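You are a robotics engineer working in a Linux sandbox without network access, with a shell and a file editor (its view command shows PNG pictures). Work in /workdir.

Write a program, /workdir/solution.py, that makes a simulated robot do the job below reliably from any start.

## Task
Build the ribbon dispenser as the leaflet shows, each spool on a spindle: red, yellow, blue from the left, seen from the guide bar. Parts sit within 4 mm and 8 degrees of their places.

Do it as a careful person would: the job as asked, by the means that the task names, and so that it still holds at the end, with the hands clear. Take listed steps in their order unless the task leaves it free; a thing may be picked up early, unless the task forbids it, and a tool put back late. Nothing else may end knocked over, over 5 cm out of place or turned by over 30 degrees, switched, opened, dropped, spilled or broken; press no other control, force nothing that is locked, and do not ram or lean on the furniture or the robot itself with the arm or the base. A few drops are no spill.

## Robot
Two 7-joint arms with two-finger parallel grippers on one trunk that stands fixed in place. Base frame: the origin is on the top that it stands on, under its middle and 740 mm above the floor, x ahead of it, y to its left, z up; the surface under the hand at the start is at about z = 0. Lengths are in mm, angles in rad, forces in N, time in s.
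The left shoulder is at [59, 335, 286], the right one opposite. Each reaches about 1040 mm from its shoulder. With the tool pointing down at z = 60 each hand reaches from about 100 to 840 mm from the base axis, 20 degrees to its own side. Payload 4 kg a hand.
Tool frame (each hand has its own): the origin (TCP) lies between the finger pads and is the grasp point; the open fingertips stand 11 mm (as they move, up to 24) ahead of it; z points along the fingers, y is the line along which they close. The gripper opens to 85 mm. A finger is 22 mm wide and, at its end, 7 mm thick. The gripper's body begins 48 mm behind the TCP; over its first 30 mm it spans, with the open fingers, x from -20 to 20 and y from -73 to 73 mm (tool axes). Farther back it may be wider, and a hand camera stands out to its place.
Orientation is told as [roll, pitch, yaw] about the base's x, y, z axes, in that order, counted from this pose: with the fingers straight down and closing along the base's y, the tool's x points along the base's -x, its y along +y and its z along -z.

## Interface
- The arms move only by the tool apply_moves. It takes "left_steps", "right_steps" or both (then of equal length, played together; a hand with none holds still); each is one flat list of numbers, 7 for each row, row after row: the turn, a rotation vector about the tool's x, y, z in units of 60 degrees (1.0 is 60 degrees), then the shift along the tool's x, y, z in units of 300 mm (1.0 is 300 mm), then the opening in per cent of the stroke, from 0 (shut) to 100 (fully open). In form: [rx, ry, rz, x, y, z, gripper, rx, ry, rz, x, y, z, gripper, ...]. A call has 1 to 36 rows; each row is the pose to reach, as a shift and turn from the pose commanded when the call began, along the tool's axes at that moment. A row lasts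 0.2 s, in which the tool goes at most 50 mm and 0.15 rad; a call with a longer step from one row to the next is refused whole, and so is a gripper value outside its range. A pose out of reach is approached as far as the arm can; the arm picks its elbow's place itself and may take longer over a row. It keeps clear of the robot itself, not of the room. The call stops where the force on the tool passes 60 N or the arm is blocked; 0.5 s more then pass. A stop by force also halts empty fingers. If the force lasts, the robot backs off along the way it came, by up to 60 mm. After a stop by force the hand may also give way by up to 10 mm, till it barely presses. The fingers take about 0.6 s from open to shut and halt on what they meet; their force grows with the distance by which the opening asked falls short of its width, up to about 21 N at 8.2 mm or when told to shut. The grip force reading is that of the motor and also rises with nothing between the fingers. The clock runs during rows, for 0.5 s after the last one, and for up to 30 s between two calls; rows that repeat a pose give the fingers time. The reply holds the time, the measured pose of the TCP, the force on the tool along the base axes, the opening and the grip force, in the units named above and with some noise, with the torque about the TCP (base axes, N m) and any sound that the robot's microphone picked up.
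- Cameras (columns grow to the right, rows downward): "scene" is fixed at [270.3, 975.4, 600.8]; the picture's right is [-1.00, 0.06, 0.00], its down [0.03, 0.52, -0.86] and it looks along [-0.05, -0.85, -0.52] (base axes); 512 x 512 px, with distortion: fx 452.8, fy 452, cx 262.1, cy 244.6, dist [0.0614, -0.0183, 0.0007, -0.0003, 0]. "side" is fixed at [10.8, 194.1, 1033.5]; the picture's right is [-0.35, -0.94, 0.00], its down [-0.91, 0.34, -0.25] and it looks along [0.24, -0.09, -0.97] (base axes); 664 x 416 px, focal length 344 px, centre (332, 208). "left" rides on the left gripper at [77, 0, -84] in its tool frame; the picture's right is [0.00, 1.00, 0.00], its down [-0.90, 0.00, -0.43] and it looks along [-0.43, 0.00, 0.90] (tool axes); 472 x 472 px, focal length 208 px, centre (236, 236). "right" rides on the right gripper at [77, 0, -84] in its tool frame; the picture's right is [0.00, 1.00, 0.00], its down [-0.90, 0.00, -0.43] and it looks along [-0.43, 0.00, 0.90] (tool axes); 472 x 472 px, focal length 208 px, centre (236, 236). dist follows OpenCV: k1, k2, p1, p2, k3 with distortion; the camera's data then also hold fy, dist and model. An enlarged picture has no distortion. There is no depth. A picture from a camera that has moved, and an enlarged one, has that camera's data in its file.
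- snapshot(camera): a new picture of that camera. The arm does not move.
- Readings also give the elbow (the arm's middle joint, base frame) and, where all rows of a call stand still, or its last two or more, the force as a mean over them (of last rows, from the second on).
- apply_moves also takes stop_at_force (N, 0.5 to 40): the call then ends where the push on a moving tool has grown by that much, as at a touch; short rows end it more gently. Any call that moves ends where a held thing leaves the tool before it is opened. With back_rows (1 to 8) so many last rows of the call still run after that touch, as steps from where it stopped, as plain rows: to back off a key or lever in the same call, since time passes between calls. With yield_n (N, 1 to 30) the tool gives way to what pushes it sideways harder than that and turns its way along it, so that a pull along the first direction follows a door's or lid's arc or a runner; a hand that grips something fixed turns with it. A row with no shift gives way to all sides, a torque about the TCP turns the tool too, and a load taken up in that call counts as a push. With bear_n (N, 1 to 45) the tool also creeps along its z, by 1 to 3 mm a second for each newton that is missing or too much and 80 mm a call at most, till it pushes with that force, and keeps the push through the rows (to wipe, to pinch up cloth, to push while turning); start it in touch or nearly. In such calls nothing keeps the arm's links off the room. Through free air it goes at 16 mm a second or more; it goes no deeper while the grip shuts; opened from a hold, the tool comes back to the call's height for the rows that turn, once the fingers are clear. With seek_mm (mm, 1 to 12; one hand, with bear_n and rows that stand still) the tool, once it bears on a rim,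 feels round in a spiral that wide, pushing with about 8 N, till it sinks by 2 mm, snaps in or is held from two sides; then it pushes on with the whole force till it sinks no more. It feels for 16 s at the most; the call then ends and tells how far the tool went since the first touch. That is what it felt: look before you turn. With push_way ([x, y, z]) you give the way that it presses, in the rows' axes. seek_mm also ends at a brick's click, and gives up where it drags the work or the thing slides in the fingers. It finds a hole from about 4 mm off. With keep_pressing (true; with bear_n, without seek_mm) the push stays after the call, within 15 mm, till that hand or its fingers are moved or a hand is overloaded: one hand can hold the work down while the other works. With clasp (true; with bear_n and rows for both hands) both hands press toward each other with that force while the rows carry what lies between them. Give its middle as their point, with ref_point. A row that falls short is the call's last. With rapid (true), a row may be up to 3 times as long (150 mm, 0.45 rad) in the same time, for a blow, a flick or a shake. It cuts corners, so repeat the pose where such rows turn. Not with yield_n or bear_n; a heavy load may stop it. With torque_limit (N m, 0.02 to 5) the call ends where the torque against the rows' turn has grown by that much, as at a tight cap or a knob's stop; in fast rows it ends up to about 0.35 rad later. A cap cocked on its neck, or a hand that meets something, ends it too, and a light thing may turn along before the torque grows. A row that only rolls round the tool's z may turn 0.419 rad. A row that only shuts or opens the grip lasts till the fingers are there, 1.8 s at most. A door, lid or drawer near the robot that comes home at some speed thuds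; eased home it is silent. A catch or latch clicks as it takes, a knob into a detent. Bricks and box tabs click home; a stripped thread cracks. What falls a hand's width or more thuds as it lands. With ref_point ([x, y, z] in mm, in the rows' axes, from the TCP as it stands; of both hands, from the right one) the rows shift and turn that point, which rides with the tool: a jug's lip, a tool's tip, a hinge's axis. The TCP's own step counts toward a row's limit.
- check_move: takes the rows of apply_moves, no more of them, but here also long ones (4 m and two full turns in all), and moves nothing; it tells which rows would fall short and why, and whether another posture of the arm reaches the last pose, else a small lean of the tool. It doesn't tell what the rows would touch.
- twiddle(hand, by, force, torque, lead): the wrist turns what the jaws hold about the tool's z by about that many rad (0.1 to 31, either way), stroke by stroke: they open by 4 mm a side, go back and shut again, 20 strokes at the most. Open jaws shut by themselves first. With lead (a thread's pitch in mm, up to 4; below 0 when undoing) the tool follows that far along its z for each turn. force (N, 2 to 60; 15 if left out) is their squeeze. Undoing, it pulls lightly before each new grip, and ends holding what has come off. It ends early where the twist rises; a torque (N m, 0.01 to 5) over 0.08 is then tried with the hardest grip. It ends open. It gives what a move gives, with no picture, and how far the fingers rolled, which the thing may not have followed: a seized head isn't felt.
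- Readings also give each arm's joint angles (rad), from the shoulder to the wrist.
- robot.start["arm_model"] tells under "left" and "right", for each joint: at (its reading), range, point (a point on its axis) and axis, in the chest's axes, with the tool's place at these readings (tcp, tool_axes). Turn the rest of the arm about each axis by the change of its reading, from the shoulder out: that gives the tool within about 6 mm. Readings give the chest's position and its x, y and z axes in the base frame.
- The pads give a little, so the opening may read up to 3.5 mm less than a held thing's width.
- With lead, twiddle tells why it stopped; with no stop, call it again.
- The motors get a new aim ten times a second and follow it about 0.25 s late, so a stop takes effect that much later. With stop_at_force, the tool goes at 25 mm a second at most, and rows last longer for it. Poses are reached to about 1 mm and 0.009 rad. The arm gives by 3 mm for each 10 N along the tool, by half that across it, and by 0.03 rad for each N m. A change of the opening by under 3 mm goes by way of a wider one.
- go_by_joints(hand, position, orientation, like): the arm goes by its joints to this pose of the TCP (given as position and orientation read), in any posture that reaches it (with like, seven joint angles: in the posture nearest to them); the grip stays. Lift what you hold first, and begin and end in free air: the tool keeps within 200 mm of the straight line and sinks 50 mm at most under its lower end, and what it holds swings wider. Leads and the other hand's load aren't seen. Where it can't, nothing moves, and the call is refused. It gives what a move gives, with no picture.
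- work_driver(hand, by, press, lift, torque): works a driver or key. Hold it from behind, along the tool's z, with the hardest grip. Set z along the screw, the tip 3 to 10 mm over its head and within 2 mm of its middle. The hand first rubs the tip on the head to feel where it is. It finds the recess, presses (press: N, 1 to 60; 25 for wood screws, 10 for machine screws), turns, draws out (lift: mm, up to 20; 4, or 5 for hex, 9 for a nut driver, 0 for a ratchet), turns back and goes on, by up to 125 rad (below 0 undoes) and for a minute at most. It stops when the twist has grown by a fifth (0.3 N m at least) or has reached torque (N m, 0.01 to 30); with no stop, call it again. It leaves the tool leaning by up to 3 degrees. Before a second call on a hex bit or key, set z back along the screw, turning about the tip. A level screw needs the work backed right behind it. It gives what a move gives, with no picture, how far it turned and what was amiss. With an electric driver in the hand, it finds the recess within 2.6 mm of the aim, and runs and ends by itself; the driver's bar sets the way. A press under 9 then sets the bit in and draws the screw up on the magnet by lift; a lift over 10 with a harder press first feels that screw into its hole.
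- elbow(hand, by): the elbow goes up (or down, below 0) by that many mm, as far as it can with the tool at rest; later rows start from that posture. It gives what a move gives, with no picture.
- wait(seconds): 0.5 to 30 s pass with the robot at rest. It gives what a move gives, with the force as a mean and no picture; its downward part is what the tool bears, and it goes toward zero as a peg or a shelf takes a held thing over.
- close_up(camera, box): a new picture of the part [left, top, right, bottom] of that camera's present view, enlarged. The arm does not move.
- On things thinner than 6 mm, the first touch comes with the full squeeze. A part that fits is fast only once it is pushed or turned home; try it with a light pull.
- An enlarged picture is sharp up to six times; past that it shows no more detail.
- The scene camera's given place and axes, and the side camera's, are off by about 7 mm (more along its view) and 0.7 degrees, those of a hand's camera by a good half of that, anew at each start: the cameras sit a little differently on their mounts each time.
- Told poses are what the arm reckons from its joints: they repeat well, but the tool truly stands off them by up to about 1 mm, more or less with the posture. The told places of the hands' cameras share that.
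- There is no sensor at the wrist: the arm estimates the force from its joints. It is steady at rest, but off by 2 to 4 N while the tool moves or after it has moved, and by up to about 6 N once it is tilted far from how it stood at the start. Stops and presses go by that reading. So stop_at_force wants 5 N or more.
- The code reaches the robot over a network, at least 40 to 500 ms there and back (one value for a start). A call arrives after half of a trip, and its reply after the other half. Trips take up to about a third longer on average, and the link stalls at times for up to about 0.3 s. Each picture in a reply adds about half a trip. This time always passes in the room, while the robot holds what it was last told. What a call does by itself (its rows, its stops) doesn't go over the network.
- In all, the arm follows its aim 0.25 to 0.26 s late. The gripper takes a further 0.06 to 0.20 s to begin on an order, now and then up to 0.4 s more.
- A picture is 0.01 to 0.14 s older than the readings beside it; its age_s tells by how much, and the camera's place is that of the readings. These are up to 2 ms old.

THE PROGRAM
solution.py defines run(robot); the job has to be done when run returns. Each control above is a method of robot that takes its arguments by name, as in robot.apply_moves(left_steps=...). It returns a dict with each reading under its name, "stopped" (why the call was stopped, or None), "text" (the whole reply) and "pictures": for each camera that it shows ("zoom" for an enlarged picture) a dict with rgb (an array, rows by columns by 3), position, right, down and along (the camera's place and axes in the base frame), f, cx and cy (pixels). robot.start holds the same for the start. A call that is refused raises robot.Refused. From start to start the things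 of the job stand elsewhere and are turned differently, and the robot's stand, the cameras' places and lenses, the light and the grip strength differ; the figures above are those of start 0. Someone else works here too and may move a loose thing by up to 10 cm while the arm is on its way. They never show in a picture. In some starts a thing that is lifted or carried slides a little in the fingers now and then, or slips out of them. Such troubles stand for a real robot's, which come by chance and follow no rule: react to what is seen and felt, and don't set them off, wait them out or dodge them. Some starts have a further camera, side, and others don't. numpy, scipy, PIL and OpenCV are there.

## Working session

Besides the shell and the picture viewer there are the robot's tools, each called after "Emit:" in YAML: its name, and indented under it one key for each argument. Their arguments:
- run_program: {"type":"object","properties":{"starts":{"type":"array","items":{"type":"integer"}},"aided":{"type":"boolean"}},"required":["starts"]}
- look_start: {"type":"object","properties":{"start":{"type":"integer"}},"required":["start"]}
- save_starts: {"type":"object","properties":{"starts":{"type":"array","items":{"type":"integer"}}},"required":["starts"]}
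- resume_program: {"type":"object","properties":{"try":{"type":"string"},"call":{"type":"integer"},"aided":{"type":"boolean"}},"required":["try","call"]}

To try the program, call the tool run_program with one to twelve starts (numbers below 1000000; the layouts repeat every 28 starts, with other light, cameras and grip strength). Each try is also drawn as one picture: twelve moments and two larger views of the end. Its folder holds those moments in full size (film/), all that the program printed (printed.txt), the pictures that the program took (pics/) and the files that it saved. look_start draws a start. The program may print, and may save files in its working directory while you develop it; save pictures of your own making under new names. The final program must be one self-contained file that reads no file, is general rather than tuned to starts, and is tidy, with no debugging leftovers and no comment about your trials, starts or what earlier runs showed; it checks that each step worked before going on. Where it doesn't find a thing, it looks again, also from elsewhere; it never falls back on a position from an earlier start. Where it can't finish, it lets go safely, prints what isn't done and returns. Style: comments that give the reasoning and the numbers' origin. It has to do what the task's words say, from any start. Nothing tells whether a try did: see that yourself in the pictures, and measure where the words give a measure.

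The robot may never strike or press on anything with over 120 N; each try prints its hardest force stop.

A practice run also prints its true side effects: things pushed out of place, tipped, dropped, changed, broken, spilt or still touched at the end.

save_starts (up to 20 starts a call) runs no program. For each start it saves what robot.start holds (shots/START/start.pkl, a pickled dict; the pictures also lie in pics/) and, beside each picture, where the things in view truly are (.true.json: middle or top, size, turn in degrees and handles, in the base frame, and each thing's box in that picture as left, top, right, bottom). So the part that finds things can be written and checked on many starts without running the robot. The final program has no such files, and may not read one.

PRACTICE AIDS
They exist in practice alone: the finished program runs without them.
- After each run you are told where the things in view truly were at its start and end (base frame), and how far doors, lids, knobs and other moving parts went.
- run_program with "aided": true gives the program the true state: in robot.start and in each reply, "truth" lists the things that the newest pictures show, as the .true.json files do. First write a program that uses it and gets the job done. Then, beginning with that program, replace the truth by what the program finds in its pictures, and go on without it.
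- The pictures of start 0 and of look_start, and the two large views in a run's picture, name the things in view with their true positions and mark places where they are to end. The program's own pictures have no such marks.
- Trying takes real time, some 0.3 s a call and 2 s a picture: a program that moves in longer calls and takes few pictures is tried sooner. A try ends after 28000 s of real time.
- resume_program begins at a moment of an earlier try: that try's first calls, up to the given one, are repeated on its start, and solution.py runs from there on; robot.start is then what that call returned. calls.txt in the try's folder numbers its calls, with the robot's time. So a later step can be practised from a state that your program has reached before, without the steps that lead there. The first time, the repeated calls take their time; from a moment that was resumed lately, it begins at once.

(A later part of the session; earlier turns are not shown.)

Emit:
run_program:
  starts: [1414,1420,1421,1422,1423,1424,1425,1426,1427]

```text
start 1414: the program ran to its end; ended at 1052 s after 459 calls; force stops 0; side effects: none; picture: runs/028_start1414/film.png
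truly, at the start (base frame, mm): dispenser base middle [138.0, 155.0, 11.0], turned 153.0 degrees; dispenser cheek middle [107.0, 24.0, 37.0], turned -108.0 degrees; dispenser cheek middle [256.0, -37.0, 37.0], turned 113.0 degrees; dispenser cheek middle [240.0, -93.0, 37.0], turned -77.0 degrees; dispenser cheek middle [139.0, -89.0, 37.0], turned -109.0 degrees; spool spindle middle [350.0, 3.0, 20.0], turned 146.0 degrees; red ribbon spool middle [179.0, 442.0, 38.0], turned 175.0 degrees; spool spindle middle [386.0, -21.0, 20.0], turned -32.0 degrees; yellow ribbon spool middle [267.0, 434.0, 38.0], turned 175.0 degrees; spool spindle middle [425.0, -46.0, 20.0], turned 148.0 degrees; guide bar middle [293.0, 318.0, 10.0], turned 6.0 degrees; spindle rest middle [387.0, -21.0, 10.0], turned -123.0 degrees; leaflet middle [587.0, 174.0, 133.0], turned -92.0 degrees; ribbon carton middle [610.0, 650.0, 40.0], turned -87.0 degrees; bow carton middle [610.0, -230.0, 55.0], turned -98.0 degrees; spool rest middle [177.0, 442.0, 8.0], turned -95.0 degrees
truly, at the end (base frame, mm): dispenser base middle [138.0, 155.0, 11.0], turned 153.0 degrees; dispenser cheek middle [202.0, 122.0, 47.0], turned 153.0 degrees; dispenser cheek middle [160.0, 144.0, 47.0], turned 153.0 degrees; dispenser cheek middle [74.0, 188.0, 47.0], turned 153.0 degrees; dispenser cheek middle [117.0, 166.0, 47.0], turned 153.0 degrees; spool spindle middle [90.0, 166.0, 68.0], turned 64.0 degrees; red ribbon spool middle [175.0, 123.0, 67.0], turned -117.0 degrees; spool spindle middle [134.0, 144.0, 68.0], turned 63.0 degrees; yellow ribbon spool middle [133.0, 144.0, 67.0], turned 63.0 degrees; spool spindle middle [175.0, 123.0, 68.0], turned 63.0 degrees; blue ribbon spool middle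 [90.0, 167.0, 67.0], turned -116.0 degrees; guide bar middle [152.0, 183.0, 52.0], turned -27.0 degrees; spool rest middle [177.0, 442.0, 8.0], turned -95.0 degrees; spindle rest middle [387.0, -21.0, 10.0], turned -123.0 degrees
Trouble: the cheek has slid in the fingers.
Trouble: the cheek has slid in the fingers.
Trouble: the left arm on its way: the spindle has left the fingers.
Trouble: the left arm on its way: the spindle has left the fingers.
The dispenser is built.

start 1420: the program ran to its end; ended at 668 s after 342 calls; force stops 0; side effects: none; picture: runs/028_start1420/film.png
truly, at the start (base frame, mm): dispenser base middle [104.0, 146.0, 11.0], turned 89.0 degrees; dispenser cheek middle [288.0, 100.0, 37.0], turned -67.0 degrees; dispenser cheek middle [113.0, -47.0, 37.0], turned 97.0 degrees; dispenser cheek middle [306.0, -77.0, 37.0], turned -108.0 degrees; dispenser cheek middle [160.0, -147.0, 37.0], turned -121.0 degrees; spool spindle middle [298.0, -2.0, 20.0], turned -154.0 degrees; red ribbon spool middle [270.0, 453.0, 38.0], turned 147.0 degrees; spool spindle middle [337.0, 17.0, 20.0], turned 28.0 degrees; yellow ribbon spool middle [344.0, 406.0, 38.0], turned 147.0 degrees; spool spindle middle [378.0, 38.0, 20.0], turned -153.0 degrees; blue ribbon spool middle [195.0, 501.0, 38.0], turned 147.0 degrees; guide bar middle [311.0, 248.0, 10.0], turned -140.0 degrees; spindle rest middle [337.0, 17.0, 10.0], turned -64.0 degrees; ribbon carton middle [610.0, 650.0, 40.0], turned -87.0 degrees; leaflet middle [574.0, 204.0, 133.0], turned -93.0 degrees; spool rest middle [268.0, 454.0, 8.0], turned -123.0 degrees
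truly, at the end (base frame, mm): dispenser base middle [104.0, 146.0, 11.0], turned 89.0 degrees; dispenser cheek middle [104.0, 122.0, 47.0], turned -91.0 degrees; dispenser cheek middle [105.0, 170.0, 47.0], turned -91.0 degrees; dispenser cheek middle [106.0, 218.0, 47.0], turned -91.0 degrees; dispenser cheek middle [103.0, 74.0, 47.0], turned -91.0 degrees; spool spindle middle [117.0, 194.0, 68.0], turned 180.0 degrees; red ribbon spool middle [117.0, 195.0, 67.0], turned 180.0 degrees; spool spindle middle [117.0, 146.0, 68.0], turned 179.0 degrees; yellow ribbon spool middle [117.0, 146.0, 67.0], turned 179.0 degrees; spool spindle middle [116.0, 98.0, 68.0], turned 178.0 degrees; blue ribbon spool middle [116.0, 98.0, 67.0], turned 179.0 degrees; guide bar middle [73.0, 147.0, 52.0], turned -91.0 degrees; spindle rest middle [337.0, 17.0, 10.0], turned -64.0 degrees; spool rest middle [268.0, 454.0, 8.0], turned -123.0 degrees
The dispenser is built.

start 1421: the program ran to its end; ended at 1051 s after 438 calls; force stops 0; side effects: none; picture: runs/028_start1421/film.png
truly, at the start (base frame, mm): dispenser base middle [205.0, 171.0, 11.0], turned 89.0 degrees; dispenser cheek middle [325.0, 134.0, 37.0], turned -114.0 degrees; dispenser cheek middle [150.0, 4.0, 37.0], turned 110.0 degrees; dispenser cheek middle [226.0, -96.0, 37.0], turned -76.0 degrees; dispenser cheek middle [247.0, -146.0, 37.0], turned -76.0 degrees; spool spindle middle [306.0, -8.0, 20.0], turned -149.0 degrees; red ribbon spool middle [299.0, 459.0, 38.0], turned 161.0 degrees; spool spindle middle [344.0, 15.0, 20.0], turned 33.0 degrees; yellow ribbon spool middle [383.0, 431.0, 38.0], turned 161.0 degrees; spool spindle middle [383.0, 39.0, 20.0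], turned -148.0 degrees; blue ribbon spool middle [216.0, 488.0, 38.0], turned 161.0 degrees; guide bar middle [354.0, 328.0, 10.0], turned -157.0 degrees; leaflet middle [568.0, 304.0, 133.0], turned -90.0 degrees; spool rest middle [297.0, 460.0, 8.0], turned -109.0 degrees; ribbon carton middle [610.0, 650.0, 40.0], turned -87.0 degrees; spindle rest middle [344.0, 16.0, 10.0], turned -59.0 degrees
truly, at the end (base frame, mm): dispenser base middle [205.0, 171.0, 11.0], turned 89.0 degrees; dispenser cheek middle [203.0, 99.0, 47.0], turned 89.0 degrees; dispenser cheek middle [205.0, 147.0, 47.0], turned 89.0 degrees; dispenser cheek middle [207.0, 243.0, 47.0], turned 89.0 degrees; dispenser cheek middle [206.0, 195.0, 47.0], turned 89.0 degrees; spool spindle middle [194.0, 219.0, 68.0], turned 179.0 degrees; red ribbon spool middle [192.0, 124.0, 67.0], turned 179.0 degrees; spool spindle middle [193.0, 172.0, 68.0], turned 179.0 degrees; yellow ribbon spool middle [193.0, 172.0, 67.0], turned 179.0 degrees; spool spindle middle [192.0, 123.0, 68.0], turned 179.0 degrees; blue ribbon spool middle [195.0, 219.0, 67.0], turned 179.0 degrees; guide bar middle [236.0, 170.0, 52.0], turned 89.0 degrees; spindle rest middle [345.0, 16.0, 10.0], turned -59.0 degrees; spool rest middle [297.0, 460.0, 8.0], turned -109.0 degrees; leaflet middle [568.0, 304.0, 133.0], turned -90.0 degrees
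Trouble: the cheek has slid in the fingers.
Trouble: drawing back: the cheek has left the fingers.
Trouble: drawing back: the spindle has left the fingers.
Trouble: the blue spool does not sit in the fingers as it should.
Trouble: the blue spool is not where it should be.
Trouble: the left arm on its way: refused: it found no way there; nothing moved.
The dispenser is built.

start 1422: the program ran to its end; ended at 785 s after 396 calls; force stops 0; side effects: none; picture: runs/028_start1422/film.png
truly, at the start (base frame, mm): dispenser base middle [414.0, 57.0, 11.0], turned 16.0 degrees; dispenser cheek middle [160.0, 82.0, 37.0], turned -177.0 degrees; dispenser cheek middle [227.0, 102.0, 37.0], turned -4.0 degrees; dispenser cheek middle [130.0, 186.0, 37.0], turned 145.0 degrees; dispenser cheek middle [41.0, 118.0, 37.0], turned 156.0 degrees; spool spindle middle [263.0, -14.0, 20.0], turned 85.0 degrees; red ribbon spool middle [603.0, -8.0, 38.0], turned 91.0 degrees; spool spindle middle [260.0, -58.0, 20.0], turned -94.0 degrees; yellow ribbon spool middle [605.0, -96.0, 38.0], turned 91.0 degrees; spool spindle middle [256.0, -104.0, 20.0], turned 86.0 degrees; blue ribbon spool middle [601.0, 80.0, 38.0], turned 91.0 degrees; guide bar middle [458.0, -117.0, 10.0], turned -171.0 degrees; leaflet middle [400.0, -302.0, 133.0], turned -171.0 degrees; spindle rest middle [260.0, -58.0, 10.0], turned 175.0 degrees; spool rest middle [603.0, -5.0, 8.0], turned -179.0 degrees
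truly, at the end (base frame, mm): dispenser base middle [414.0, 57.0, 11.0], turned 16.0 degrees; dispenser cheek middle [483.0, 77.0, 47.0], turned 16.0 degrees; dispenser cheek middle [344.0, 38.0, 47.0], turned 16.0 degrees; dispenser cheek middle [391.0, 51.0, 47.0], turned 16.0 degrees; dispenser cheek middle [437.0, 64.0, 47.0], turned 16.0 degrees; spool spindle middle [456.0, 82.0, 68.0], turned -74.0 degrees; red ribbon spool middle [365.0, 56.0, 67.0], turned 106.0 degrees; spool spindle middle [364.0, 55.0, 68.0], turned -74.0 degrees; yellow ribbon spool middle [411.0, 69.0, 67.0], turned 106.0 degrees; spool spindle middle [410.0, 69.0, 68.0], turned 106.0 degrees; blue ribbon spool middle [456.0, 82.0, 67.0], turned -74.0 degrees; guide bar middle [422.0, 28.0, 52.0], turned -164.0 degrees; spindle rest middle [259.0, -59.0, 10.0], turned 175.0 degrees; spool rest middle [603.0, -6.0, 8.0], turned -179.0 degrees; leaflet middle [400.0, -302.0, 133.0], turned -171.0 degrees
Trouble: drawing back: the cheek has left the fingers.
Trouble: the cheek has slid in the fingers.
Trouble: drawing back: the cheek has left the fingers.
Trouble: the spindle does not go into the red spool.
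The dispenser is built.

start 1423: the program ran to its end; ended at 654 s after 331 calls; force stops 0; side effects: none; picture: runs/028_start1423/film.png
truly, at the start (base frame, mm): dispenser base middle [305.0, 221.0, 11.0], turned 47.0 degrees; dispenser cheek middle [191.0, 130.0, 37.0], turned -159.0 degrees; dispenser cheek middle [39.0, 129.0, 37.0], turned 42.0 degrees; dispenser cheek middle [115.0, -45.0, 37.0], turned -161.0 degrees; dispenser cheek middle [70.0, -99.0, 37.0], turned -101.0 degrees; spool spindle middle [228.0, 7.0, 20.0], turned 123.0 degrees; red ribbon spool middle [397.0, 392.0, 38.0], turned 152.0 degrees; spool spindle middle [252.0, -30.0, 20.0], turned -56.0 degrees; yellow ribbon spool middle [475.0, 350.0, 38.0], turned 152.0 degrees; spool spindle middle [277.0, -68.0, 20.0], turned 124.0 degrees; blue ribbon spool middle [320.0, 433.0, 38.0], turned 152.0 degrees; guide bar middle [468.0, 186.0, 10.0], turned 47.0 degrees; leaflet middle [561.0, -40.0, 133.0], turned -130.0 degrees; spool rest middle [395.0, 393.0, 8.0], turned -118.0 degrees; spindle rest middle [252.0, -30.0, 10.0], turned -147.0 degrees
truly, at the end (base frame, mm): dispenser base middle [305.0, 221.0, 11.0], turned 47.0 degrees; dispenser cheek middle [354.0, 274.0, 47.0], turned -133.0 degrees; dispenser cheek middle [321.0, 239.0, 47.0], turned -133.0 degrees; dispenser cheek middle [289.0, 203.0, 47.0], turned -132.0 degrees; dispenser cheek middle [256.0, 168.0, 47.0], turned -133.0 degrees; spool spindle middle [346.0, 248.0, 68.0], turned 137.0 degrees; red ribbon spool middle [346.0, 248.0, 67.0], turned 137.0 degrees; spool spindle middle [313.0, 213.0, 68.0], turned -42.0 degrees; yellow ribbon spool middle [313.0, 213.0,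 67.0], turned -43.0 degrees; spool spindle middle [281.0, 178.0, 68.0], turned 137.0 degrees; blue ribbon spool middle [281.0, 178.0, 67.0], turned -43.0 degrees; guide bar middle [282.0, 242.0, 52.0], turned 47.0 degrees; spool rest middle [396.0, 392.0, 8.0], turned -118.0 degrees; spindle rest middle [252.0, -30.0, 10.0], turned -147.0 degrees; leaflet middle [561.0, -40.0, 133.0], turned -130.0 degrees
The dispenser is built.

start 1424: the program ran to its end; ended at 775 s after 355 calls; force stops 0; side effects: none; picture: runs/028_start1424/film.png
truly, at the start (base frame, mm): dispenser base middle [218.0, 96.0, 11.0], turned 89.0 degrees; dispenser cheek middle [140.0, -133.0, 37.0], turned -71.0 degrees; dispenser cheek middle [251.0, -98.0, 37.0], turned 74.0 degrees; dispenser cheek middle [372.0, -273.0, 37.0], turned -104.0 degrees; dispenser cheek middle [121.0, -210.0, 37.0], turned -51.0 degrees; spool spindle middle [352.0, -212.0, 20.0], turned -153.0 degrees; red ribbon spool middle [344.0, 315.0, 38.0], turned -174.0 degrees; spool spindle middle [391.0, -192.0, 20.0], turned 29.0 degrees; yellow ribbon spool middle [432.0, 325.0, 38.0], turned -174.0 degrees; spool spindle middle [432.0, -171.0, 20.0], turned -152.0 degrees; blue ribbon spool middle [257.0, 306.0, 38.0], turned -174.0 degrees; guide bar middle [396.0, 157.0, 10.0], turned 2.0 degrees; spindle rest middle [391.0, -192.0, 10.0], turned -63.0 degrees; leaflet middle [611.0, 53.0, 133.0], turned -92.0 degrees; spool rest middle [342.0, 315.0, 8.0], turned -84.0 degrees; bow carton middle [660.0, -380.0, 55.0], turned -98.0 degrees
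truly, at the end (base frame, mm): dispenser base middle [219.0, 96.0, 11.0], turned 89.0 degrees; dispenser cheek middle [219.0, 120.0, 47.0], turned 89.0 degrees; dispenser cheek middle [220.0, 169.0, 47.0], turned 89.0 degrees; dispenser cheek middle [218.0, 25.0, 47.0], turned 89.0 degrees; dispenser cheek middle [218.0, 73.0, 47.0], turned 89.0 degrees; spool spindle middle [206.0, 49.0, 68.0], turned -1.0 degrees; red ribbon spool middle [206.0, 49.0, 67.0], turned -1.0 degrees; spool spindle middle [207.0, 97.0, 68.0], turned 179.0 degrees; yellow ribbon spool middle [207.0, 98.0, 67.0], turned 179.0 degrees; spool spindle middle [208.0, 144.0, 68.0], turned 179.0 degrees; blue ribbon spool middle [208.0, 145.0, 67.0], turned 179.0 degrees; guide bar middle [249.0, 97.0, 52.0], turned -91.0 degrees; spool rest middle [342.0, 315.0, 8.0], turned -84.0 degrees; spindle rest middle [392.0, -192.0, 10.0], turned -62.0 degrees; leaflet middle [611.0, 53.0, 133.0], turned -92.0 degrees
Trouble: the cheek does not go into its place.
Trouble: the cheek has slid in the fingers.
The dispenser is built.

start 1425: the program ran to its end; ended at 714 s after 336 calls; force stops 0; side effects: none; picture: runs/028_start1425/film.png
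truly, at the start (base frame, mm): dispenser base middle [187.0, 64.0, 11.0], turned 2.0 degrees; dispenser cheek middle [261.0, -130.0, 37.0], turned -91.0 degrees; dispenser cheek middle [281.0, -72.0, 37.0], turned 80.0 degrees; dispenser cheek middle [135.0, -131.0, 37.0], turned -75.0 degrees; dispenser cheek middle [272.0, -341.0, 37.0], turned -124.0 degrees; spool spindle middle [382.0, -176.0, 20.0], turned -167.0 degrees; red ribbon spool middle [254.0, 313.0, 38.0], turned -178.0 degrees; spool spindle middle [425.0, -166.0, 20.0], turned 14.0 degrees; yellow ribbon spool middle [342.0, 317.0, 38.0], turned -178.0 degrees; spool spindle middle [470.0, -156.0, 20.0], turned -166.0 degrees; blue ribbon spool middle [166.0, 310.0, 38.0], turned -178.0 degrees; guide bar middle [391.0, 31.0, 10.0], turned 62.0 degrees; spindle rest middle [425.0, -166.0, 10.0], turned -77.0 degrees; leaflet middle [615.0, -6.0, 133.0], turned -87.0 degrees; spool rest middle [252.0, 313.0, 8.0], turned -88.0 degrees; ribbon carton middle [660.0, 500.0, 40.0], turned -87.0 degrees
truly, at the end (base frame, mm): dispenser base middle [187.0, 64.0, 11.0], turned 2.0 degrees; dispenser cheek middle [211.0, 65.0, 47.0], turned -178.0 degrees; dispenser cheek middle [115.0, 61.0, 47.0], turned -178.0 degrees; dispenser cheek middle [163.0, 63.0, 47.0], turned -178.0 degrees; dispenser cheek middle [259.0, 67.0, 47.0], turned -178.0 degrees; spool spindle middle [140.0, 50.0, 68.0], turned 93.0 degrees; red ribbon spool middle [236.0, 55.0, 67.0], turned -88.0 degrees; spool spindle middle [187.0, 52.0, 68.0], turned -88.0 degrees; yellow ribbon spool middle [187.0, 52.0, 67.0], turned -88.0 degrees; spool spindle middle [236.0, 55.0, 68.0], turned 92.0 degrees; blue ribbon spool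 middle [139.0, 50.0, 67.0], turned 93.0 degrees; guide bar middle [186.0, 95.0, 52.0], turned 2.0 degrees; spool rest middle [252.0, 313.0, 8.0], turned -88.0 degrees; spindle rest middle [424.0, -166.0, 10.0], turned -77.0 degrees; leaflet middle [615.0, -6.0, 133.0], turned -87.0 degrees
The dispenser is built.

start 1426: the program ran to its end; ended at 668 s after 368 calls; force stops 0; side effects: none; picture: runs/028_start1426/film.png
truly, at the start (base frame, mm): dispenser base middle [260.0, 236.0, 11.0], turned 143.0 degrees; dispenser cheek middle [154.0, 170.0, 37.0], turned -140.0 degrees; dispenser cheek middle [135.0, 78.0, 37.0], turned 72.0 degrees; dispenser cheek middle [60.0, 144.0, 37.0], turned -173.0 degrees; dispenser cheek middle [85.0, -128.0, 37.0], turned -101.0 degrees; spool spindle middle [294.0, 6.0, 20.0], turned 152.0 degrees; red ribbon spool middle [457.0, 426.0, 38.0], turned 144.0 degrees; spool spindle middle [332.0, -14.0, 20.0], turned -27.0 degrees; yellow ribbon spool middle [529.0, 374.0, 38.0], turned 144.0 degrees; spool spindle middle [373.0, -36.0, 20.0], turned 153.0 degrees; blue ribbon spool middle [386.0, 477.0, 38.0], turned 144.0 degrees; guide bar middle [389.0, 82.0, 10.0], turned -78.0 degrees; spool rest middle [456.0, 427.0, 8.0], turned -126.0 degrees; leaflet middle [518.0, -86.0, 133.0], turned -134.0 degrees; spindle rest middle [333.0, -15.0, 10.0], turned -118.0 degrees
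truly, at the end (base frame, mm): dispenser base middle [260.0, 236.0, 11.0], turned 143.0 degrees; dispenser cheek middle [202.0, 279.0, 47.0], turned -37.0 degrees; dispenser cheek middle [279.0, 221.0, 47.0], turned -37.0 degrees; dispenser cheek middle [240.0, 250.0, 47.0], turned -37.0 degrees; dispenser cheek middle [317.0, 192.0, 47.0], turned -37.0 degrees; spool spindle middle [305.0, 216.0, 68.0], turned 53.0 degrees; red ribbon spool middle [228.0, 274.0, 67.0], turned -127.0 degrees; spool spindle middle [267.0, 245.0, 68.0], turned -127.0 degrees; yellow ribbon spool middle [268.0, 245.0, 67.0], turned -127.0 degrees; spool spindle middle [228.0, 274.0, 68.0], turned -127.0 degrees; blue ribbon spool middle [305.0, 216.0, 67.0], turned 53.0 degrees; guide bar middle [241.0, 211.0, 52.0], turned 143.0 degrees; spindle rest middle [331.0, -14.0, 10.0], turned -117.0 degrees; spool rest middle [456.0, 427.0, 8.0], turned -126.0 degrees; leaflet middle [518.0, -86.0, 133.0], turned -134.0 degrees
Trouble: drawing back: the bar has left the fingers.
Trouble: the bar has slid in the fingers.
The dispenser is built.

start 1427: the program ran to its end; ended at 703 s after 356 calls; force stops 0; side effects: none; picture: runs/028_start1427/film.png
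truly, at the start (base frame, mm): dispenser base middle [408.0, 151.0, 11.0], turned 141.0 degrees; dispenser cheek middle [235.0, 180.0, 37.0], turned 169.0 degrees; dispenser cheek middle [120.0, -67.0, 37.0], turned -17.0 degrees; dispenser cheek middle [138.0, 62.0, 37.0], turned 155.0 degrees; dispenser cheek middle [68.0, 134.0, 37.0], turned 174.0 degrees; spool spindle middle [214.0, -23.0, 20.0], turned 94.0 degrees; red ribbon spool middle [631.0, 36.0, 38.0], turned 76.0 degrees; spool spindle middle [217.0, -66.0, 20.0], turned -84.0 degrees; yellow ribbon spool middle [610.0, -50.0, 38.0], turned 76.0 degrees; spool spindle middle [221.0, -112.0, 20.0], turned 96.0 degrees; blue ribbon spool middle [652.0, 121.0, 38.0], turned 76.0 degrees; guide bar middle [278.0, -96.0, 10.0], turned 94.0 degrees; leaflet middle [399.0, -314.0, 133.0], turned -177.0 degrees; spool rest middle [632.0, 38.0, 8.0], turned 166.0 degrees; spindle rest middle [217.0, -67.0, 10.0], turned -175.0 degrees
truly, at the end (base frame, mm): dispenser base middle [408.0, 151.0, 11.0], turned 141.0 degrees; dispenser cheek middle [464.0, 106.0, 47.0], turned 141.0 degrees; dispenser cheek middle [352.0, 195.0, 47.0], turned 141.0 degrees; dispenser cheek middle [426.0, 135.0, 47.0], turned 142.0 degrees; dispenser cheek middle [389.0, 165.0, 47.0], turned 141.0 degrees; spool spindle middle [437.0, 111.0, 68.0], turned 51.0 degrees; red ribbon spool middle [437.0, 111.0, 67.0], turned 51.0 degrees; spool spindle middle [399.0, 141.0, 68.0], turned 51.0 degrees; yellow ribbon spool middle [400.0, 140.0, 67.0], turned 51.0 degrees; spool spindle middle [363.0, 171.0, 68.0], turned 51.0 degrees; blue ribbon spool middle [363.0, 171.0, 67.0], turned 51.0 degrees; guide bar middle [427.0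, 175.0, 52.0], turned 141.0 degrees; spool rest middle [632.0, 38.0, 8.0], turned 166.0 degrees; spindle rest middle [217.0, -66.0, 10.0], turned -176.0 degrees
Trouble: the cheek has slid in the fingers.
Trouble: the bar is not where it should be.
The dispenser is built.
```

```bash
cd /workdir && sed -n 420,900p solution.py
```

```text
        def link(half, profile):
            shape.slab(-half, half, [(side * y, z) for y, z in profile])
        link(PAD_HALF_WIDTH, itertools.product((gap, gap + 7), (tip, tip - 38)))
        link(8, [(gap + 7, tip - 6), (gap + 12, tip - 6), (gap + 14, tip - 11),
                 (gap + 14, tip - 40), (gap + 7, tip - 40)])
        link(15, [(gap + 1, tip - 38), (gap + 14, tip - 37), (gap + 28, tip - 41),
                  (gap + 36, tip - 46), (gap + 30, tip - 57), (gap + 1, tip - 50)])
        link(15, [(gap + 36, tip - 46), (gap + 22, tip - 54), (elbow - 14, -88),
                  (elbow, -80), (elbow, -66)])
        link(19.5, [(gap + 1, tip - 52), (gap + 14, tip - 52), (19, -88), (6, -82)])
    shape.solid([(x * side, y * end, z) for side in (-1, 1) for end in (-1, 1)
                 for x, y, z in ((7, 18, -48), (19.5, 24, -54), (19.5, 40, -72), (19.5, 40, -100))])
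    return shape


@functools.lru_cache(maxsize=None)
def hand_points(width):
    """Points on the hand: close together on the fingers' ends, sparse farther back."""
    gap, tip = width / 2, tip_ahead(width)
    points = [hand_shape(width).corners, hand_shape(width).filling]
    for side in (-1, 1):
        for half, y0, y1, lowest in ((PAD_HALF_WIDTH, 0, 7, 0), (8, 7, 14, 9)):
            grid = np.meshgrid(np.linspace(-half, half, 6), side * (gap + np.linspace(y0, y1, 3)),
                               tip - np.linspace(lowest, 38, 10))
            points.append(np.stack(grid, -1).reshape(-1, 3))
    return np.vstack(points)


@functools.lru_cache(maxsize=None)
def sparse_hand_points(width):
    return thinned(hand_points(width), 14)


# ----------------------------------------------------------------------------------------------
# Pictures, and fitting a shape's edges to them.
# ----------------------------------------------------------------------------------------------


class View:
    """A picture with its camera. `blockers` are the fingers and their load, `balls` the arms."""

    def __init__(self, picture, camera=None, blockers=(), balls=np.zeros((0, 4))):
        self.rgb = np.ascontiguousarray(picture["rgb"])
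        self.size = np.array(self.rgb.shape[1::-1])
        self.f = float(picture["f"])
        self.centre = np.array([picture["cx"], picture["cy"]], float) - 0.5
        axes = np.transpose([picture["right"], picture["down"], picture["along"]])
        self.told = frame(Rotation.from_matrix(axes).as_matrix(), picture["position"])
        self.camera = self.told if camera is None else camera
        self.blockers, self.balls = list(blockers), balls

    @property
    def eye(self):
        return self.camera[:3, 3]

    def depth(self, points):
        return (points - self.eye) @ self.camera[:3, 2]

    def scale(self, point):
        """Pixels for a mm at this point."""
        return self.f / max(self.depth(point), 30.0)

    def project(self, points):
        local = (points - self.eye) @ self.camera[:3, :3]
        return local[..., :2] / np.maximum(local[..., 2:], 1e-3) * self.f + self.centre

    def contains(self, pixels, margin=3):
        return ((pixels >= margin) & (pixels <= self.size - 1 - margin)).all(-1)

    def cover(self, things, spare, counts=lambda tint: True):
        """Mask of the pixels that the things cover, grown by `spare` pixels."""
        mask = np.zeros(self.rgb.shape[:2], np.uint8)
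        for thing in things:
            for corners in itertools.compress(thing.shape.pieces, map(counts, thing.shape.tints)):
                corners = apply(thing.pose, corners)
                corners = corners[self.depth(corners) > 5]
                if len(corners) > 2:
                    pixels = np.clip(self.project(corners), -2e4, 2e4).round().astype(np.int32)
                    cv2.fillConvexPoly(mask, cv2.convexHull(pixels), 1)
        return cv2.dilate(mask, np.ones((2 * spare + 1,) * 2, np.uint8)) > 0

    def handled(self):
        """Mask of the pixels that the fingers and their load cover, with 1.5 mm to spare."""
        return self.cover(self.blockers, int(self.f / 120 * 1.5))

    def blocked(self):
        """Mask of the pixels in which any part of the robot may show."""
        mask = (self.handled | self.cover([MAST], 2)).astype(np.uint8)
        for ball in self.balls:
            away = np.linalg.norm(ball[:3] - self.eye)
            if self.depth(ball[:3]) > ball[3]:
                axis = (ball[:3] - self.eye) / away
                u = unit(np.cross(axis, self.camera[:3, 0] + 0.1))
                angle = np.arange(12)[:, None] * np.pi / 6
                rim = ball[:3] + 1.12 * ball[3] * (np.cos(angle) * u + np.sin(angle) * np.cross(axis, u))
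                cv2.fillConvexPoly(mask, np.clip(self.project(rim), -2e4, 2e4).astype(np.int32), 1)
        return mask > 0

    def behind_robot(self, points):
        """Which of the points have the mast or an arm before them."""
        rays, centres = points - self.eye, self.balls[:, :3] - self.eye
        share = np.clip(rays @ centres.T / (rays ** 2).sum(1, keepdims=True), 0, 1)
        passing = np.linalg.norm(share[..., None] * rays[:, None] - centres, axis=2)
        return (passing < 1.05 * self.balls[:, 3]).any(1) | MAST.hides(points, self.eye, -2)

    def open_at(self, points):
        """Pixels of the points, and which of them are in the picture and clear of the robot."""
        pixels = self.project(points)
        seen = self.contains(pixels)
        column, row = pixels[seen].round().astype(int).T
        hidden, doubtful = self.handled[row, column], self.blocked[row, column]
        hidden[doubtful] |= self.behind_robot(points[seen][doubtful])
        seen[seen] = ~hidden
        return pixels, seen

    def smooth(self):
        """A root evens out the contrast between dark wood and bright plastic."""
        return cv2.GaussianBlur(np.sqrt(self.rgb.astype(np.float32) + 12) * 20, (0, 0), 0.8)

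    def grain(self):
        """The slope that the picture's grain alone gives."""
        return float(np.median(np.linalg.norm(np.diff(self.smooth[::4], axis=1), axis=2)))


def lookup(image, pixels):
    """The image's values at fractional pixels of any array shape."""
    flat = pixels.reshape(-1, 2).astype(np.float32)
    padded = np.resize(flat, (len(flat) // 1024 + 1, 1024, 2))
    values = cv2.remap(image, padded, None, cv2.INTER_LINEAR, borderMode=cv2.BORDER_REPLICATE)
    return values.reshape(-1, *image.shape[2:])[:len(flat)].reshape(pixels.shape[:-1] + image.shape[2:])


class Traces:
    """A shape's visible edge points in one view, with the picture's slope across each of them."""

    STEP = 0.5      # pixels between the samples across an edge

    def __init__(self, view, shape, pose, others, reach, spacing=4.0):
        middle = apply(pose, shape.middle)
        scale = view.scale(middle)
        eye = apply(inverse(pose), view.eye)
        local, along = shape.edge_points(eye, max(spacing / scale, shape.radius / 60))
        points = apply(pose, local)
        pixels, keep = view.open_at(points)
        tangent = view.project(apply(pose, local + 0.1 * along)) - pixels
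        keep &= np.linalg.norm(tangent, axis=1) > 0.025 * scale     # not seen end-on
        keep[keep] = ~shape.hides(local[keep], eye)
        for other in others:
            if keep.any():
                keep[keep] = ~other.hides(points[keep], view.eye)
        self.view, self.local, self.pixels = view, local[keep], pixels[keep]
        tangent = unit(tangent[keep])
        self.normal = tangent[:, ::-1] * (1, -1)
        self.offsets = np.arange(-np.ceil(reach) - 1, np.ceil(reach) + 1.1, self.STEP)
        across = self.pixels[:, None] + self.offsets[:, None] * self.normal[:, None]
        profile = sum(lookup(view.smooth, across + k * tangent[:, None]) for k in (-1.5, 0, 1.5)) / 3
        self.slope = np.linalg.norm(profile[:, 2:] - profile[:, :-2], axis=2)
        self.offsets = self.offsets[1:-1]
        self.faint = 0.7 + 1.3 * view.grain
        # Two edges within 3 pixels blur into one line that lies on neither.
        self.lone = np.ones(len(self.local), bool)
        a, b = cKDTree(self.pixels).query_pairs(spacing, output_type="ndarray").T
        gap = np.abs(((self.pixels[a] - self.pixels[b]) * self.normal[a]).sum(1))
        crowded = (gap > 0.6) & (gap < 3)
        self.lone[a[crowded]] = self.lone[b[crowded]] = False

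    def rates(self, pose):
        """Pixels across the edge for each unit of the six parts of a twist of the pose."""
        view, points = self.view, apply(pose, self.local)
        ray = (view.project(points) - view.centre) / view.f
        pull = np.c_[self.normal, -(self.normal * ray).sum(1)] * (view.f / view.depth(points))[:, None]
        pull = pull @ view.camera[:3, :3].T
        return np.c_[pull, np.cross(points - pose[:3, 3], pull)]

    def moved(self, pose):
        """How far across its edge each point lies at another pose, in pixels."""
        return ((self.view.project(apply(pose, self.local)) - self.pixels) * self.normal).sum(1)

    def peaks(self):
        """Where the slope peaks, to a fraction of a pixel, and how clearly (0 to 1)."""
        left, mid, right = self.slope[:, :-2], self.slope[:, 1:-1], self.slope[:, 2:]
        is_peak = (mid >= left) & (mid > right) & (mid > self.faint)
        # A sharpened picture has faint echoes beside each strong edge.
        is_peak &= mid > 0.3 * maximum_filter1d(mid, 13, axis=1)
        bend = np.minimum(left - 2 * mid + right, -1e-6)        # of the parabola through the three samples
        place = self.offsets[1:-1] + self.STEP / 2 * (left - right) / bend
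        return place, is_peak * np.minimum(mid / (4 * self.faint), 1.0)

    def misses(self, pose, tolerance):
        """For each point the way to the likeliest edge in the picture, and that edge's weight."""
        place, clarity = self.peaks
        miss = place - self.moved(pose)[:, None]
        weight = clarity * np.maximum(1 - (miss / tolerance) ** 2, 0) ** 2
        rows, best = np.arange(len(miss)), weight.argmax(1)
        return miss[rows, best], weight[rows, best]


Fit = collections.namedtuple("Fit", "pose support count variance")


def best_nudge(traces, pose, freedom, steps=9):
    """Try a grid over the twists (rows of `freedom`); the one that lays most points on edges wins."""
    grid = np.array(list(itertools.product(np.linspace(-1, 1, steps), repeat=len(freedom))))
    twists, score = grid @ freedom, -0.02 * (grid ** 2).sum(1)
    count = sum(len(trace.local) for trace in traces)
    for trace in traces:
        rates = trace.rates(pose)
        blur = np.abs(rates @ freedom.T).mean() / (steps - 1) / trace.STEP
        _, clarity = trace.peaks
        near = gaussian_filter1d(clarity, 1.5 + blur, axis=1) * (1.5 + blur) * 2.5
        index = ((twists @ rates.T - trace.offsets[1]) / trace.STEP).round().astype(int)
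        index = np.clip(index, 0, near.shape[1] - 1)
        score += np.minimum(near, 1)[np.arange(len(rates)), index].sum(1) / count
    return nudged(pose, twists[score.argmax()])


def fit_edges(shape, pose, views, doubt, others=(), search=None):
    """Fit the pose to the pictures' edges.

    doubt: how far the pose may be off, as the standard deviations of the six parts of a twist, or
    as six twists in rows. search: up to four twists over which a grid is tried first.
    The fit's support is the share of the visible edge points that lie on an edge in the pictures,
    its variance the covariance of the twist by which it may still be off.
    """
    doubt = np.diag(doubt) if np.ndim(doubt) == 1 else doubt
    stiffness = np.linalg.inv(doubt.T @ doubt)
    start = pose

    def traces_at(reach_mm, least_pixels, spacing=4.0):
        middle = apply(pose, shape.middle)
        found = [Traces(view, shape, pose, others, reach_mm * view.scale(middle) + least_pixels, spacing)
                 for view in views if view.depth(middle) > 40]
        return [trace for trace in found if len(trace.local) > 3]

    if search is not None:
        for share in (1.0, 0.35):       # a coarse grid, then a fine one round its winner
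            freedom = np.array(search) * share
            reach = np.linalg.norm(freedom[:, :3].sum(0)) + shape.radius * np.linalg.norm(freedom[:, 3:])
            traces = traces_at(reach, 3, 6.0)
            if traces:
                pose = best_nudge(traces, pose, freedom, 11 if len(freedom) < 4 else 7)
    # Least squares, drawn to edges within an ever narrower band, so that stray edges drop out.
    for tolerance_mm, least_pixels in ((1.2, 2.5), (0.5, 2.0), (0.1, 1.5)):
        traces = traces_at(tolerance_mm, least_pixels + 1)
        if not traces:
            return Fit(start, 0.0, 0, doubt.T @ doubt)
        for _ in range(4):
            # A line's points share their errors, so each counts as if it were off by a pixel.
            normal, pull = stiffness.copy(), stiffness @ twist_between(pose, start)
            for trace in traces:
                tolerance = tolerance_mm * trace.view.scale(pose[:3, 3]) + least_pixels
                miss, weight = trace.misses(pose, tolerance)
                weight = weight * np.where(trace.lone, 1.0, 0.15)
                rates = trace.rates(pose)
                normal += rates.T @ (rates * weight[:, None])
                pull += rates.T @ (weight * miss)
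            pose = nudged(pose, np.linalg.solve(normal, pull))
    on_edge = np.concatenate([trace.misses(pose, 2.0)[1] > 0.15 for trace in traces])
    return Fit(pose, on_edge.mean(), len(on_edge), np.linalg.inv(normal))


def merit(fit):
    """The support of a few edge points says little."""
    return fit.support * fit.count / (fit.count + 20)


def fit_closely(shape, pose, views, doubt, others, search):
    """As fit_edges, but also from the pose as it is, and from beside the result.

    The search may take one edge of a cap or a flange for the other, a few mm along the part.
    """
    fits = [fit_edges(shape, pose, views, doubt, others, twists) for twists in (search, None)]
    best = max(fits, key=merit)
    fits = [fit_edges(shape, best.pose @ shift(x), views, doubt, others) for x in (-6, -3, 3, 6)]
    beside = max(fits, key=merit)
    return beside if merit(beside) > merit(best) + 0.02 else best


# ----------------------------------------------------------------------------------------------
# Finding things: sort the pixels by colour, let all pictures vote on which places in space hold
# that colour, slide the shape over the votes, and let its edges confirm the best places.
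# ----------------------------------------------------------------------------------------------

# Warmth (log red over blue) and greenness, counted from the table's colour in the same picture,
# which takes the camera's colour cast out. Paler tones are what blur makes of a narrow ribbon.
HUES = [("table", 0.0, 0.0), ("white", 0.27, -0.01), ("walnut", 0.57, -0.09), ("beech", 0.58, 0.0),
        ("brass", 0.85, 0.11), ("yellow", 1.1, 0.22), ("red", 1.1, -0.47), ("red", 0.8, -0.3),
        ("blue", -0.4, -0.01)]
ALIKE = {"brass": ("brass", "yellow", "beech"), "yellow": ("yellow", "brass"), "steel": ("white",),
         "print": [name for name, _, _ in HUES[1:]]}
CELL = 4.0      # of the grid of votes: half the width of the thinnest part, the bar
TABLE = ((-160.0, -760.0), (800.0, 760.0))      # as far as the hands reach
ROOM = ((-300.0, -1000.0), (1100.0, 1000.0))    # where the leaflet may stand
UNFENCED = np.array([[0.0, 0.0, -1e4]])         # a fence is lines (a, b, c); inside, a x + b y + c < 0
LEAST_TOTAL = 0.9       # of votes (1.5 at best) and edges (1 at best) together


@functools.lru_cache(maxsize=32)
def hue_names(view):
    """For each pixel of a whole view, the name of the nearest of the HUES."""
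    blurred = cv2.GaussianBlur(view.rgb.astype(np.float32), (0, 0), 0.7)
    red, green, blue = np.log(blurred + 4).transpose(2, 0, 1)
    warmth, greenness = red - blue - 0.2 * green, green - (red + blue) / 2      # shade is bluer
    # The table is the coldest of the large surfaces.
    table = ~view.blocked & (warmth < np.percentile(warmth[~view.blocked], 12) + 0.06)
    warmth, greenness = warmth - np.median(warmth[table]), greenness - np.median(greenness[table])
    nearest = np.argmin([(warmth - w) ** 2 + (3 * (greenness - g)) ** 2 for _, w, g in HUES], axis=0)
    return np.array([name for name, _, _ in HUES])[nearest]


def hues_of(tint):
    return set(ALIKE.get(tint, [tint]))


def votes(view, wanted, known):
    """Two pictures: each pixel's vote for or against the wanted hues, and the weight of its voice.

    A known thing may stand before what is sought, so its pixels speak only softly against it,
    and not at all where they have the same colour.
    """
    names = hue_names(view)
    like, table = np.isin(names, list(wanted)), names == "table"
    covered = view.cover(known, 1) & ~table
    voice = np.where(covered & ~like, 0.2, 1.0) * ~view.blocked
    voice[view.cover(known, 2, lambda tint: hues_of(tint) & wanted) & ~table] = 0
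    warm = ~(table | like | view.blocked)
    if "white" in wanted:       # as is the blur between the cold table and anything warm
        voice[like & (cv2.dilate(warm.astype(np.uint8), np.ones((5, 5), np.uint8)) > 0)] = 0
    voice[[0, -1]] = voice[:, [0, -1]] = 0
    return np.dstack([voice * (1.0 * like - (table | (covered & ~like))), voice]).astype(np.float32)


class Poll:
    """What the pictures think of points in space: from -1 (empty) to 1 (of the colour)."""

    def __init__(self, views, colour, known):
        self.ballots = [(view, votes(view, hues_of(colour), known)) for view in views]

    def __call__(self, points):
        # A near view, which shows more detail, has the louder voice.
        tally = sum(lookup(ballot, view.project(points)) * np.minimum(
            view.f / np.linalg.norm(points - view.eye, axis=-1, keepdims=True), 1.0) ** 2
            for view, ballot in self.ballots)
        return (tally[..., 0] / (tally[..., 1] + 0.05)).astype(np.float32)


def layers(shape, stance):
    """Heights at which a shape that rests in this stance is compared with the votes."""
    heights = apply(stance, shape.corners)[:, 2]
    low, high = heights.min(), min(heights.max(), 130.0)
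    count = 2 if high - low < 25 else 4
    return low + (high - low) * (np.arange(count) + 0.5) / count


def stencil(shape, stance, height, cell):
    """The shape's cut at this height counts for, a halo round the cut counts against."""
    reach = int(shape.radius * 1.1 / cell) + 5
    steps = np.arange(-reach, reach + 1) * cell
    points = np.stack(np.meshgrid(steps, steps, [height]), -1)[:, :, 0]
    distance = shape.distance(apply(inverse(stance), points))
    inside, halo = distance < 0.5, (distance > 1.5 * cell) & (distance < 3.6 * cell)
    return (inside / max(inside.sum(), 1) - 0.5 * halo / halo.sum()).astype(np.float32)


def distinct(shape, entries, tolerance, most):
    """The first so many (score, pose) entries that do not look like an earlier one."""
    kept = []
    for score, pose in entries:
        if len(kept) < most and not any(looks_alike(shape, pose, other, tolerance) for _, other in kept):
            kept.append((score, pose))
    return kept


def likely_poses(shape, stance, poll, fence):
    """(score, pose) for the best places and headings of the shape in this stance; 1.5 is perfect."""
    cell, area = (2.5 * CELL, ROOM) if shape is LEAFLET else (CELL, TABLE)
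    xs, ys = (np.arange(low, high, cell) for low, high in zip(*area))
    headings = np.arange(0, 360, 360 / np.clip(round(shape.radius / cell / 2) * 8, 24, 72))
    scores = np.zeros((len(headings), len(ys), len(xs)), np.float32)
    heights = layers(shape, stance)
    for height in heights:
        opinion = poll(np.stack(np.meshgrid(xs, ys, [height]), -1)[:, :, 0])
        pattern = stencil(shape, stance, height, cell)
        middle = (len(pattern) // 2,) * 2
        for score, degrees in zip(scores, headings):
            turned = cv2.warpAffine(pattern, cv2.getRotationMatrix2D(middle, -degrees, 1), pattern.shape)
            score += cv2.filter2D(opinion, -1, turned, borderType=cv2.BORDER_CONSTANT) / len(heights)
    peaks = np.argwhere((scores == maximum_filter(scores, (5, 7, 7), mode="wrap")) & (scores > 0.3))
    found = [(scores[k, j, i], on_table(xs[i], ys[j], headings[k] * DEG) @ stance) for k, j, i in peaks
             if (fence @ (xs[i], ys[j], 1)).max() < -15]       # the table's edge looks like a thin part
    found = distinct(shape, sorted(found, key=lambda entry: -entry[0]), 6, 5)
    if shape is LEAFLET:        # it faces the robot; the votes hardly tell how far back it stands
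        found = [entry for entry in found if entry[1][:2, 1] @ entry[1][:2, 3] > 0][:2]
        return [(score, pose @ shift(y=back) @ turn(z=yaw)) for score, pose in found
                for back in (0, 20, 40, 60) for yaw in (-0.04, 0.04)]
    if found and shape in SPOOLS.values():      # a blob of ribbon hardly tells which way it faces
        score, pose = found[0]
        return found[:2] + [(score, pose @ turn(*stance[2, :3] * k * np.pi / 8)) for k in range(1, 8)]
    return found


def slide_twists(reach, angle):
    """Twists along the table and about the vertical, for the grid search of fit_edges."""
    return [(reach, 0, 0, 0, 0, 0), (0, reach, 0, 0, 0, 0), (0, 0, 0, 0, 0, angle)]


def find(shape, stances, views, known, seeds=(), fence=UNFENCED):
    """Fits of the shape on the table or at the seeds, the likeliest first."""
    poll = Poll(views, shape.colour, known)
    likely = [entry for stance in stances for entry in likely_poses(shape.core, stance, poll, fence)]
    likely += [(poll(apply(pose, shape.core.filling)).mean() + 0.5, pose) for pose in seeds]
    reach, found = 7.0 + shape.radius / 20, []
    for score, pose in likely:
        fit = fit_edges(shape, pose, views, (reach, reach, 0.5, 0.005, 0.005, 0.15), known,
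                        slide_twists(reach, min(0.25, 1.3 * reach / shape.radius)))
        # The support of a few edge points says little.
        found.append((score + fit.support * fit.count / (fit.count + shape.radius / 3), fit))
    return [fit for total, fit in sorted(found, key=lambda entry: -entry[0]) if total > LEAST_TOTAL]


def sum_within(row_sums, pixels):
    """For each set of pixels, the picture's sum over their convex outline, by Green's theorem."""
    angle = np.arange(16) * np.pi / 8
    rim = np.take_along_axis(pixels, (pixels @ [np.cos(angle), np.sin(angle)]).argmax(1)[..., None], 1)
    sides = np.roll(rim, -1, 1) - rim
    samples = rim[:, :, None] + sides[:, :, None] * np.linspace(0.06, 0.94, 8)[:, None]
    return (lookup(row_sums, samples).mean(2) * sides[..., 1]).sum(1)


def leaning_poses(shape, point, views, known, count=60, brood=30):
    """Poses near the point, turned anyhow, whose outlines cover most of the shape's colour.

    The best of many random poses are improved side by side, in ever smaller random steps.
    """
    row_sums = [np.cumsum(votes(view, hues_of(shape.colour), known)[..., 0], axis=1) for view in views]
    outline = shape.pieces[0] if shape is BAR else shape.corners[ConvexHull(shape.corners).vertices]
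    random = np.random.default_rng(len(known) + round(abs(point[0]) * 100))

    def rated(rotations, middles):
        corners = (outline - shape.middle) @ rotations.transpose(0, 2, 1)
        middles[:, 2] = np.maximum(middles[:, 2], -corners[..., 2].min(1))      # not through the table
        return sum(sum_within(sums, view.project(corners + middles[:, None]))
                   for view, sums in zip(views, row_sums))

    size = 2 * count * brood
    rotations = Rotation.from_quat(random.normal(size=(size, 4))).as_matrix()
    middles = np.c_[random.normal(point[:2], 10, (size, 2)), random.uniform(0, 100, size)]
    best = np.argsort(-rated(rotations, middles))[:count]
    for spread in np.geomspace(1, 0.1, 12):
        steps = random.normal(size=(count * brood, 6)) * (5, 5, 12, 0.25, 0.25, 0.25) * spread
        steps[::brood] = 0
        parents = np.repeat(best, brood)
        rotations = Rotation.from_rotvec(steps[:, 3:]).as_matrix() @ rotations[parents]
        middles = middles[parents] + steps[:, :3]
        scores = rated(rotations, middles)
        best = scores.reshape(count, brood).argmax(1) + np.arange(count) * brood
    found = [(scores[k], frame(rotations[k], middles[k]) @ shift(*-shape.middle))
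             for k in best[np.argsort(-scores[best])]]
    return [pose for _, pose in distinct(shape, found, 3, 20)]


# ----------------------------------------------------------------------------------------------
# Arms: kinematics from robot.start["arm_model"], and balls round the links for collisions.
# ----------------------------------------------------------------------------------------------

TOOL_DOWN = frame(np.diag([-1.0, 1.0, -1.0]))       # the orientation that reads [0, 0, 0]
SWIVELS = np.array([0, 15, -15, 30, -30, 50, -50]) * DEG    # of the elbow, from straight up


def balls_along(start, end, radius):
    count = int(np.linalg.norm(np.subtract(end, start)) / radius) + 2
    return np.c_[np.linspace(start, end, count), np.full(count, radius)]


# In the tool frame: the hand camera, the box opposite it, the wrist's own sensor, the wrist.
HAND_BALLS = np.vstack([[(84, 0, -95, 22), (58, 0, -108, 12), (-43, 0, -90, 22), (-43, 0, -106, 22)],
```

```bash
cd /workdir && cmp solution.py /tmp/final_v23.py && echo same && cat dev/checkend.py && ls runs | tail -12
```

```text
same
"""stdin: start | base x y yaw | 4 cheeks x y yaw | 3 spindles x y yaw | red, yellow, blue x y yaw | bar x y yaw"""
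import sys,numpy as np
for line in sys.stdin:
    if not line.strip(): continue
    v=np.array(line.replace('|',' ').split(),float); start=int(v[0]); P=v[1:].reshape(12,3)
    base,cheeks,spindles,spools,bar=P[0],P[1:5],P[5:8],P[8:11],P[11]
    yaw=base[2]
    def local(p,yaw):
        a=np.radians(yaw); d=p[:2]-base[:2]; return np.array([d[0]*np.cos(a)+d[1]*np.sin(a),-d[0]*np.sin(a)+d[1]*np.cos(a)])
    if local(bar,yaw)[1]>0: yaw+=180      # the bar marks the front (-y); from there, -x is on the left
    ang=lambda a,m:abs((a+m/2)%m-m/2)
    by_x=lambda Q:sorted(Q,key=lambda p:local(p,yaw)[0])
    off=[np.linalg.norm(local(p,yaw)-t) for p,t in zip([*by_x(cheeks),*by_x(spindles),*spools,bar],[(x,0) for x in(-72,-24,24,72)]+[(x,12) for x in(-48,0,48)]*2+[(0,-31)])]
    turn=[ang(p[2]-yaw,360) for p in cheeks]+[ang(p[2]-yaw-90,180) for p in [*spindles,*spools]]+[ang(bar[2]-yaw,180)]
    print(start,'worst %.1f mm, %.0f deg'%(max(off),max(turn)),'OK' if max(off)<4 and max(turn)<8 else 'BAD')
027_start1417
027_start1418
027_start1419
028_start1414
028_start1420
028_start1421
028_start1422
028_start1423
028_start1424
028_start1425
028_start1426
028_start1427
```

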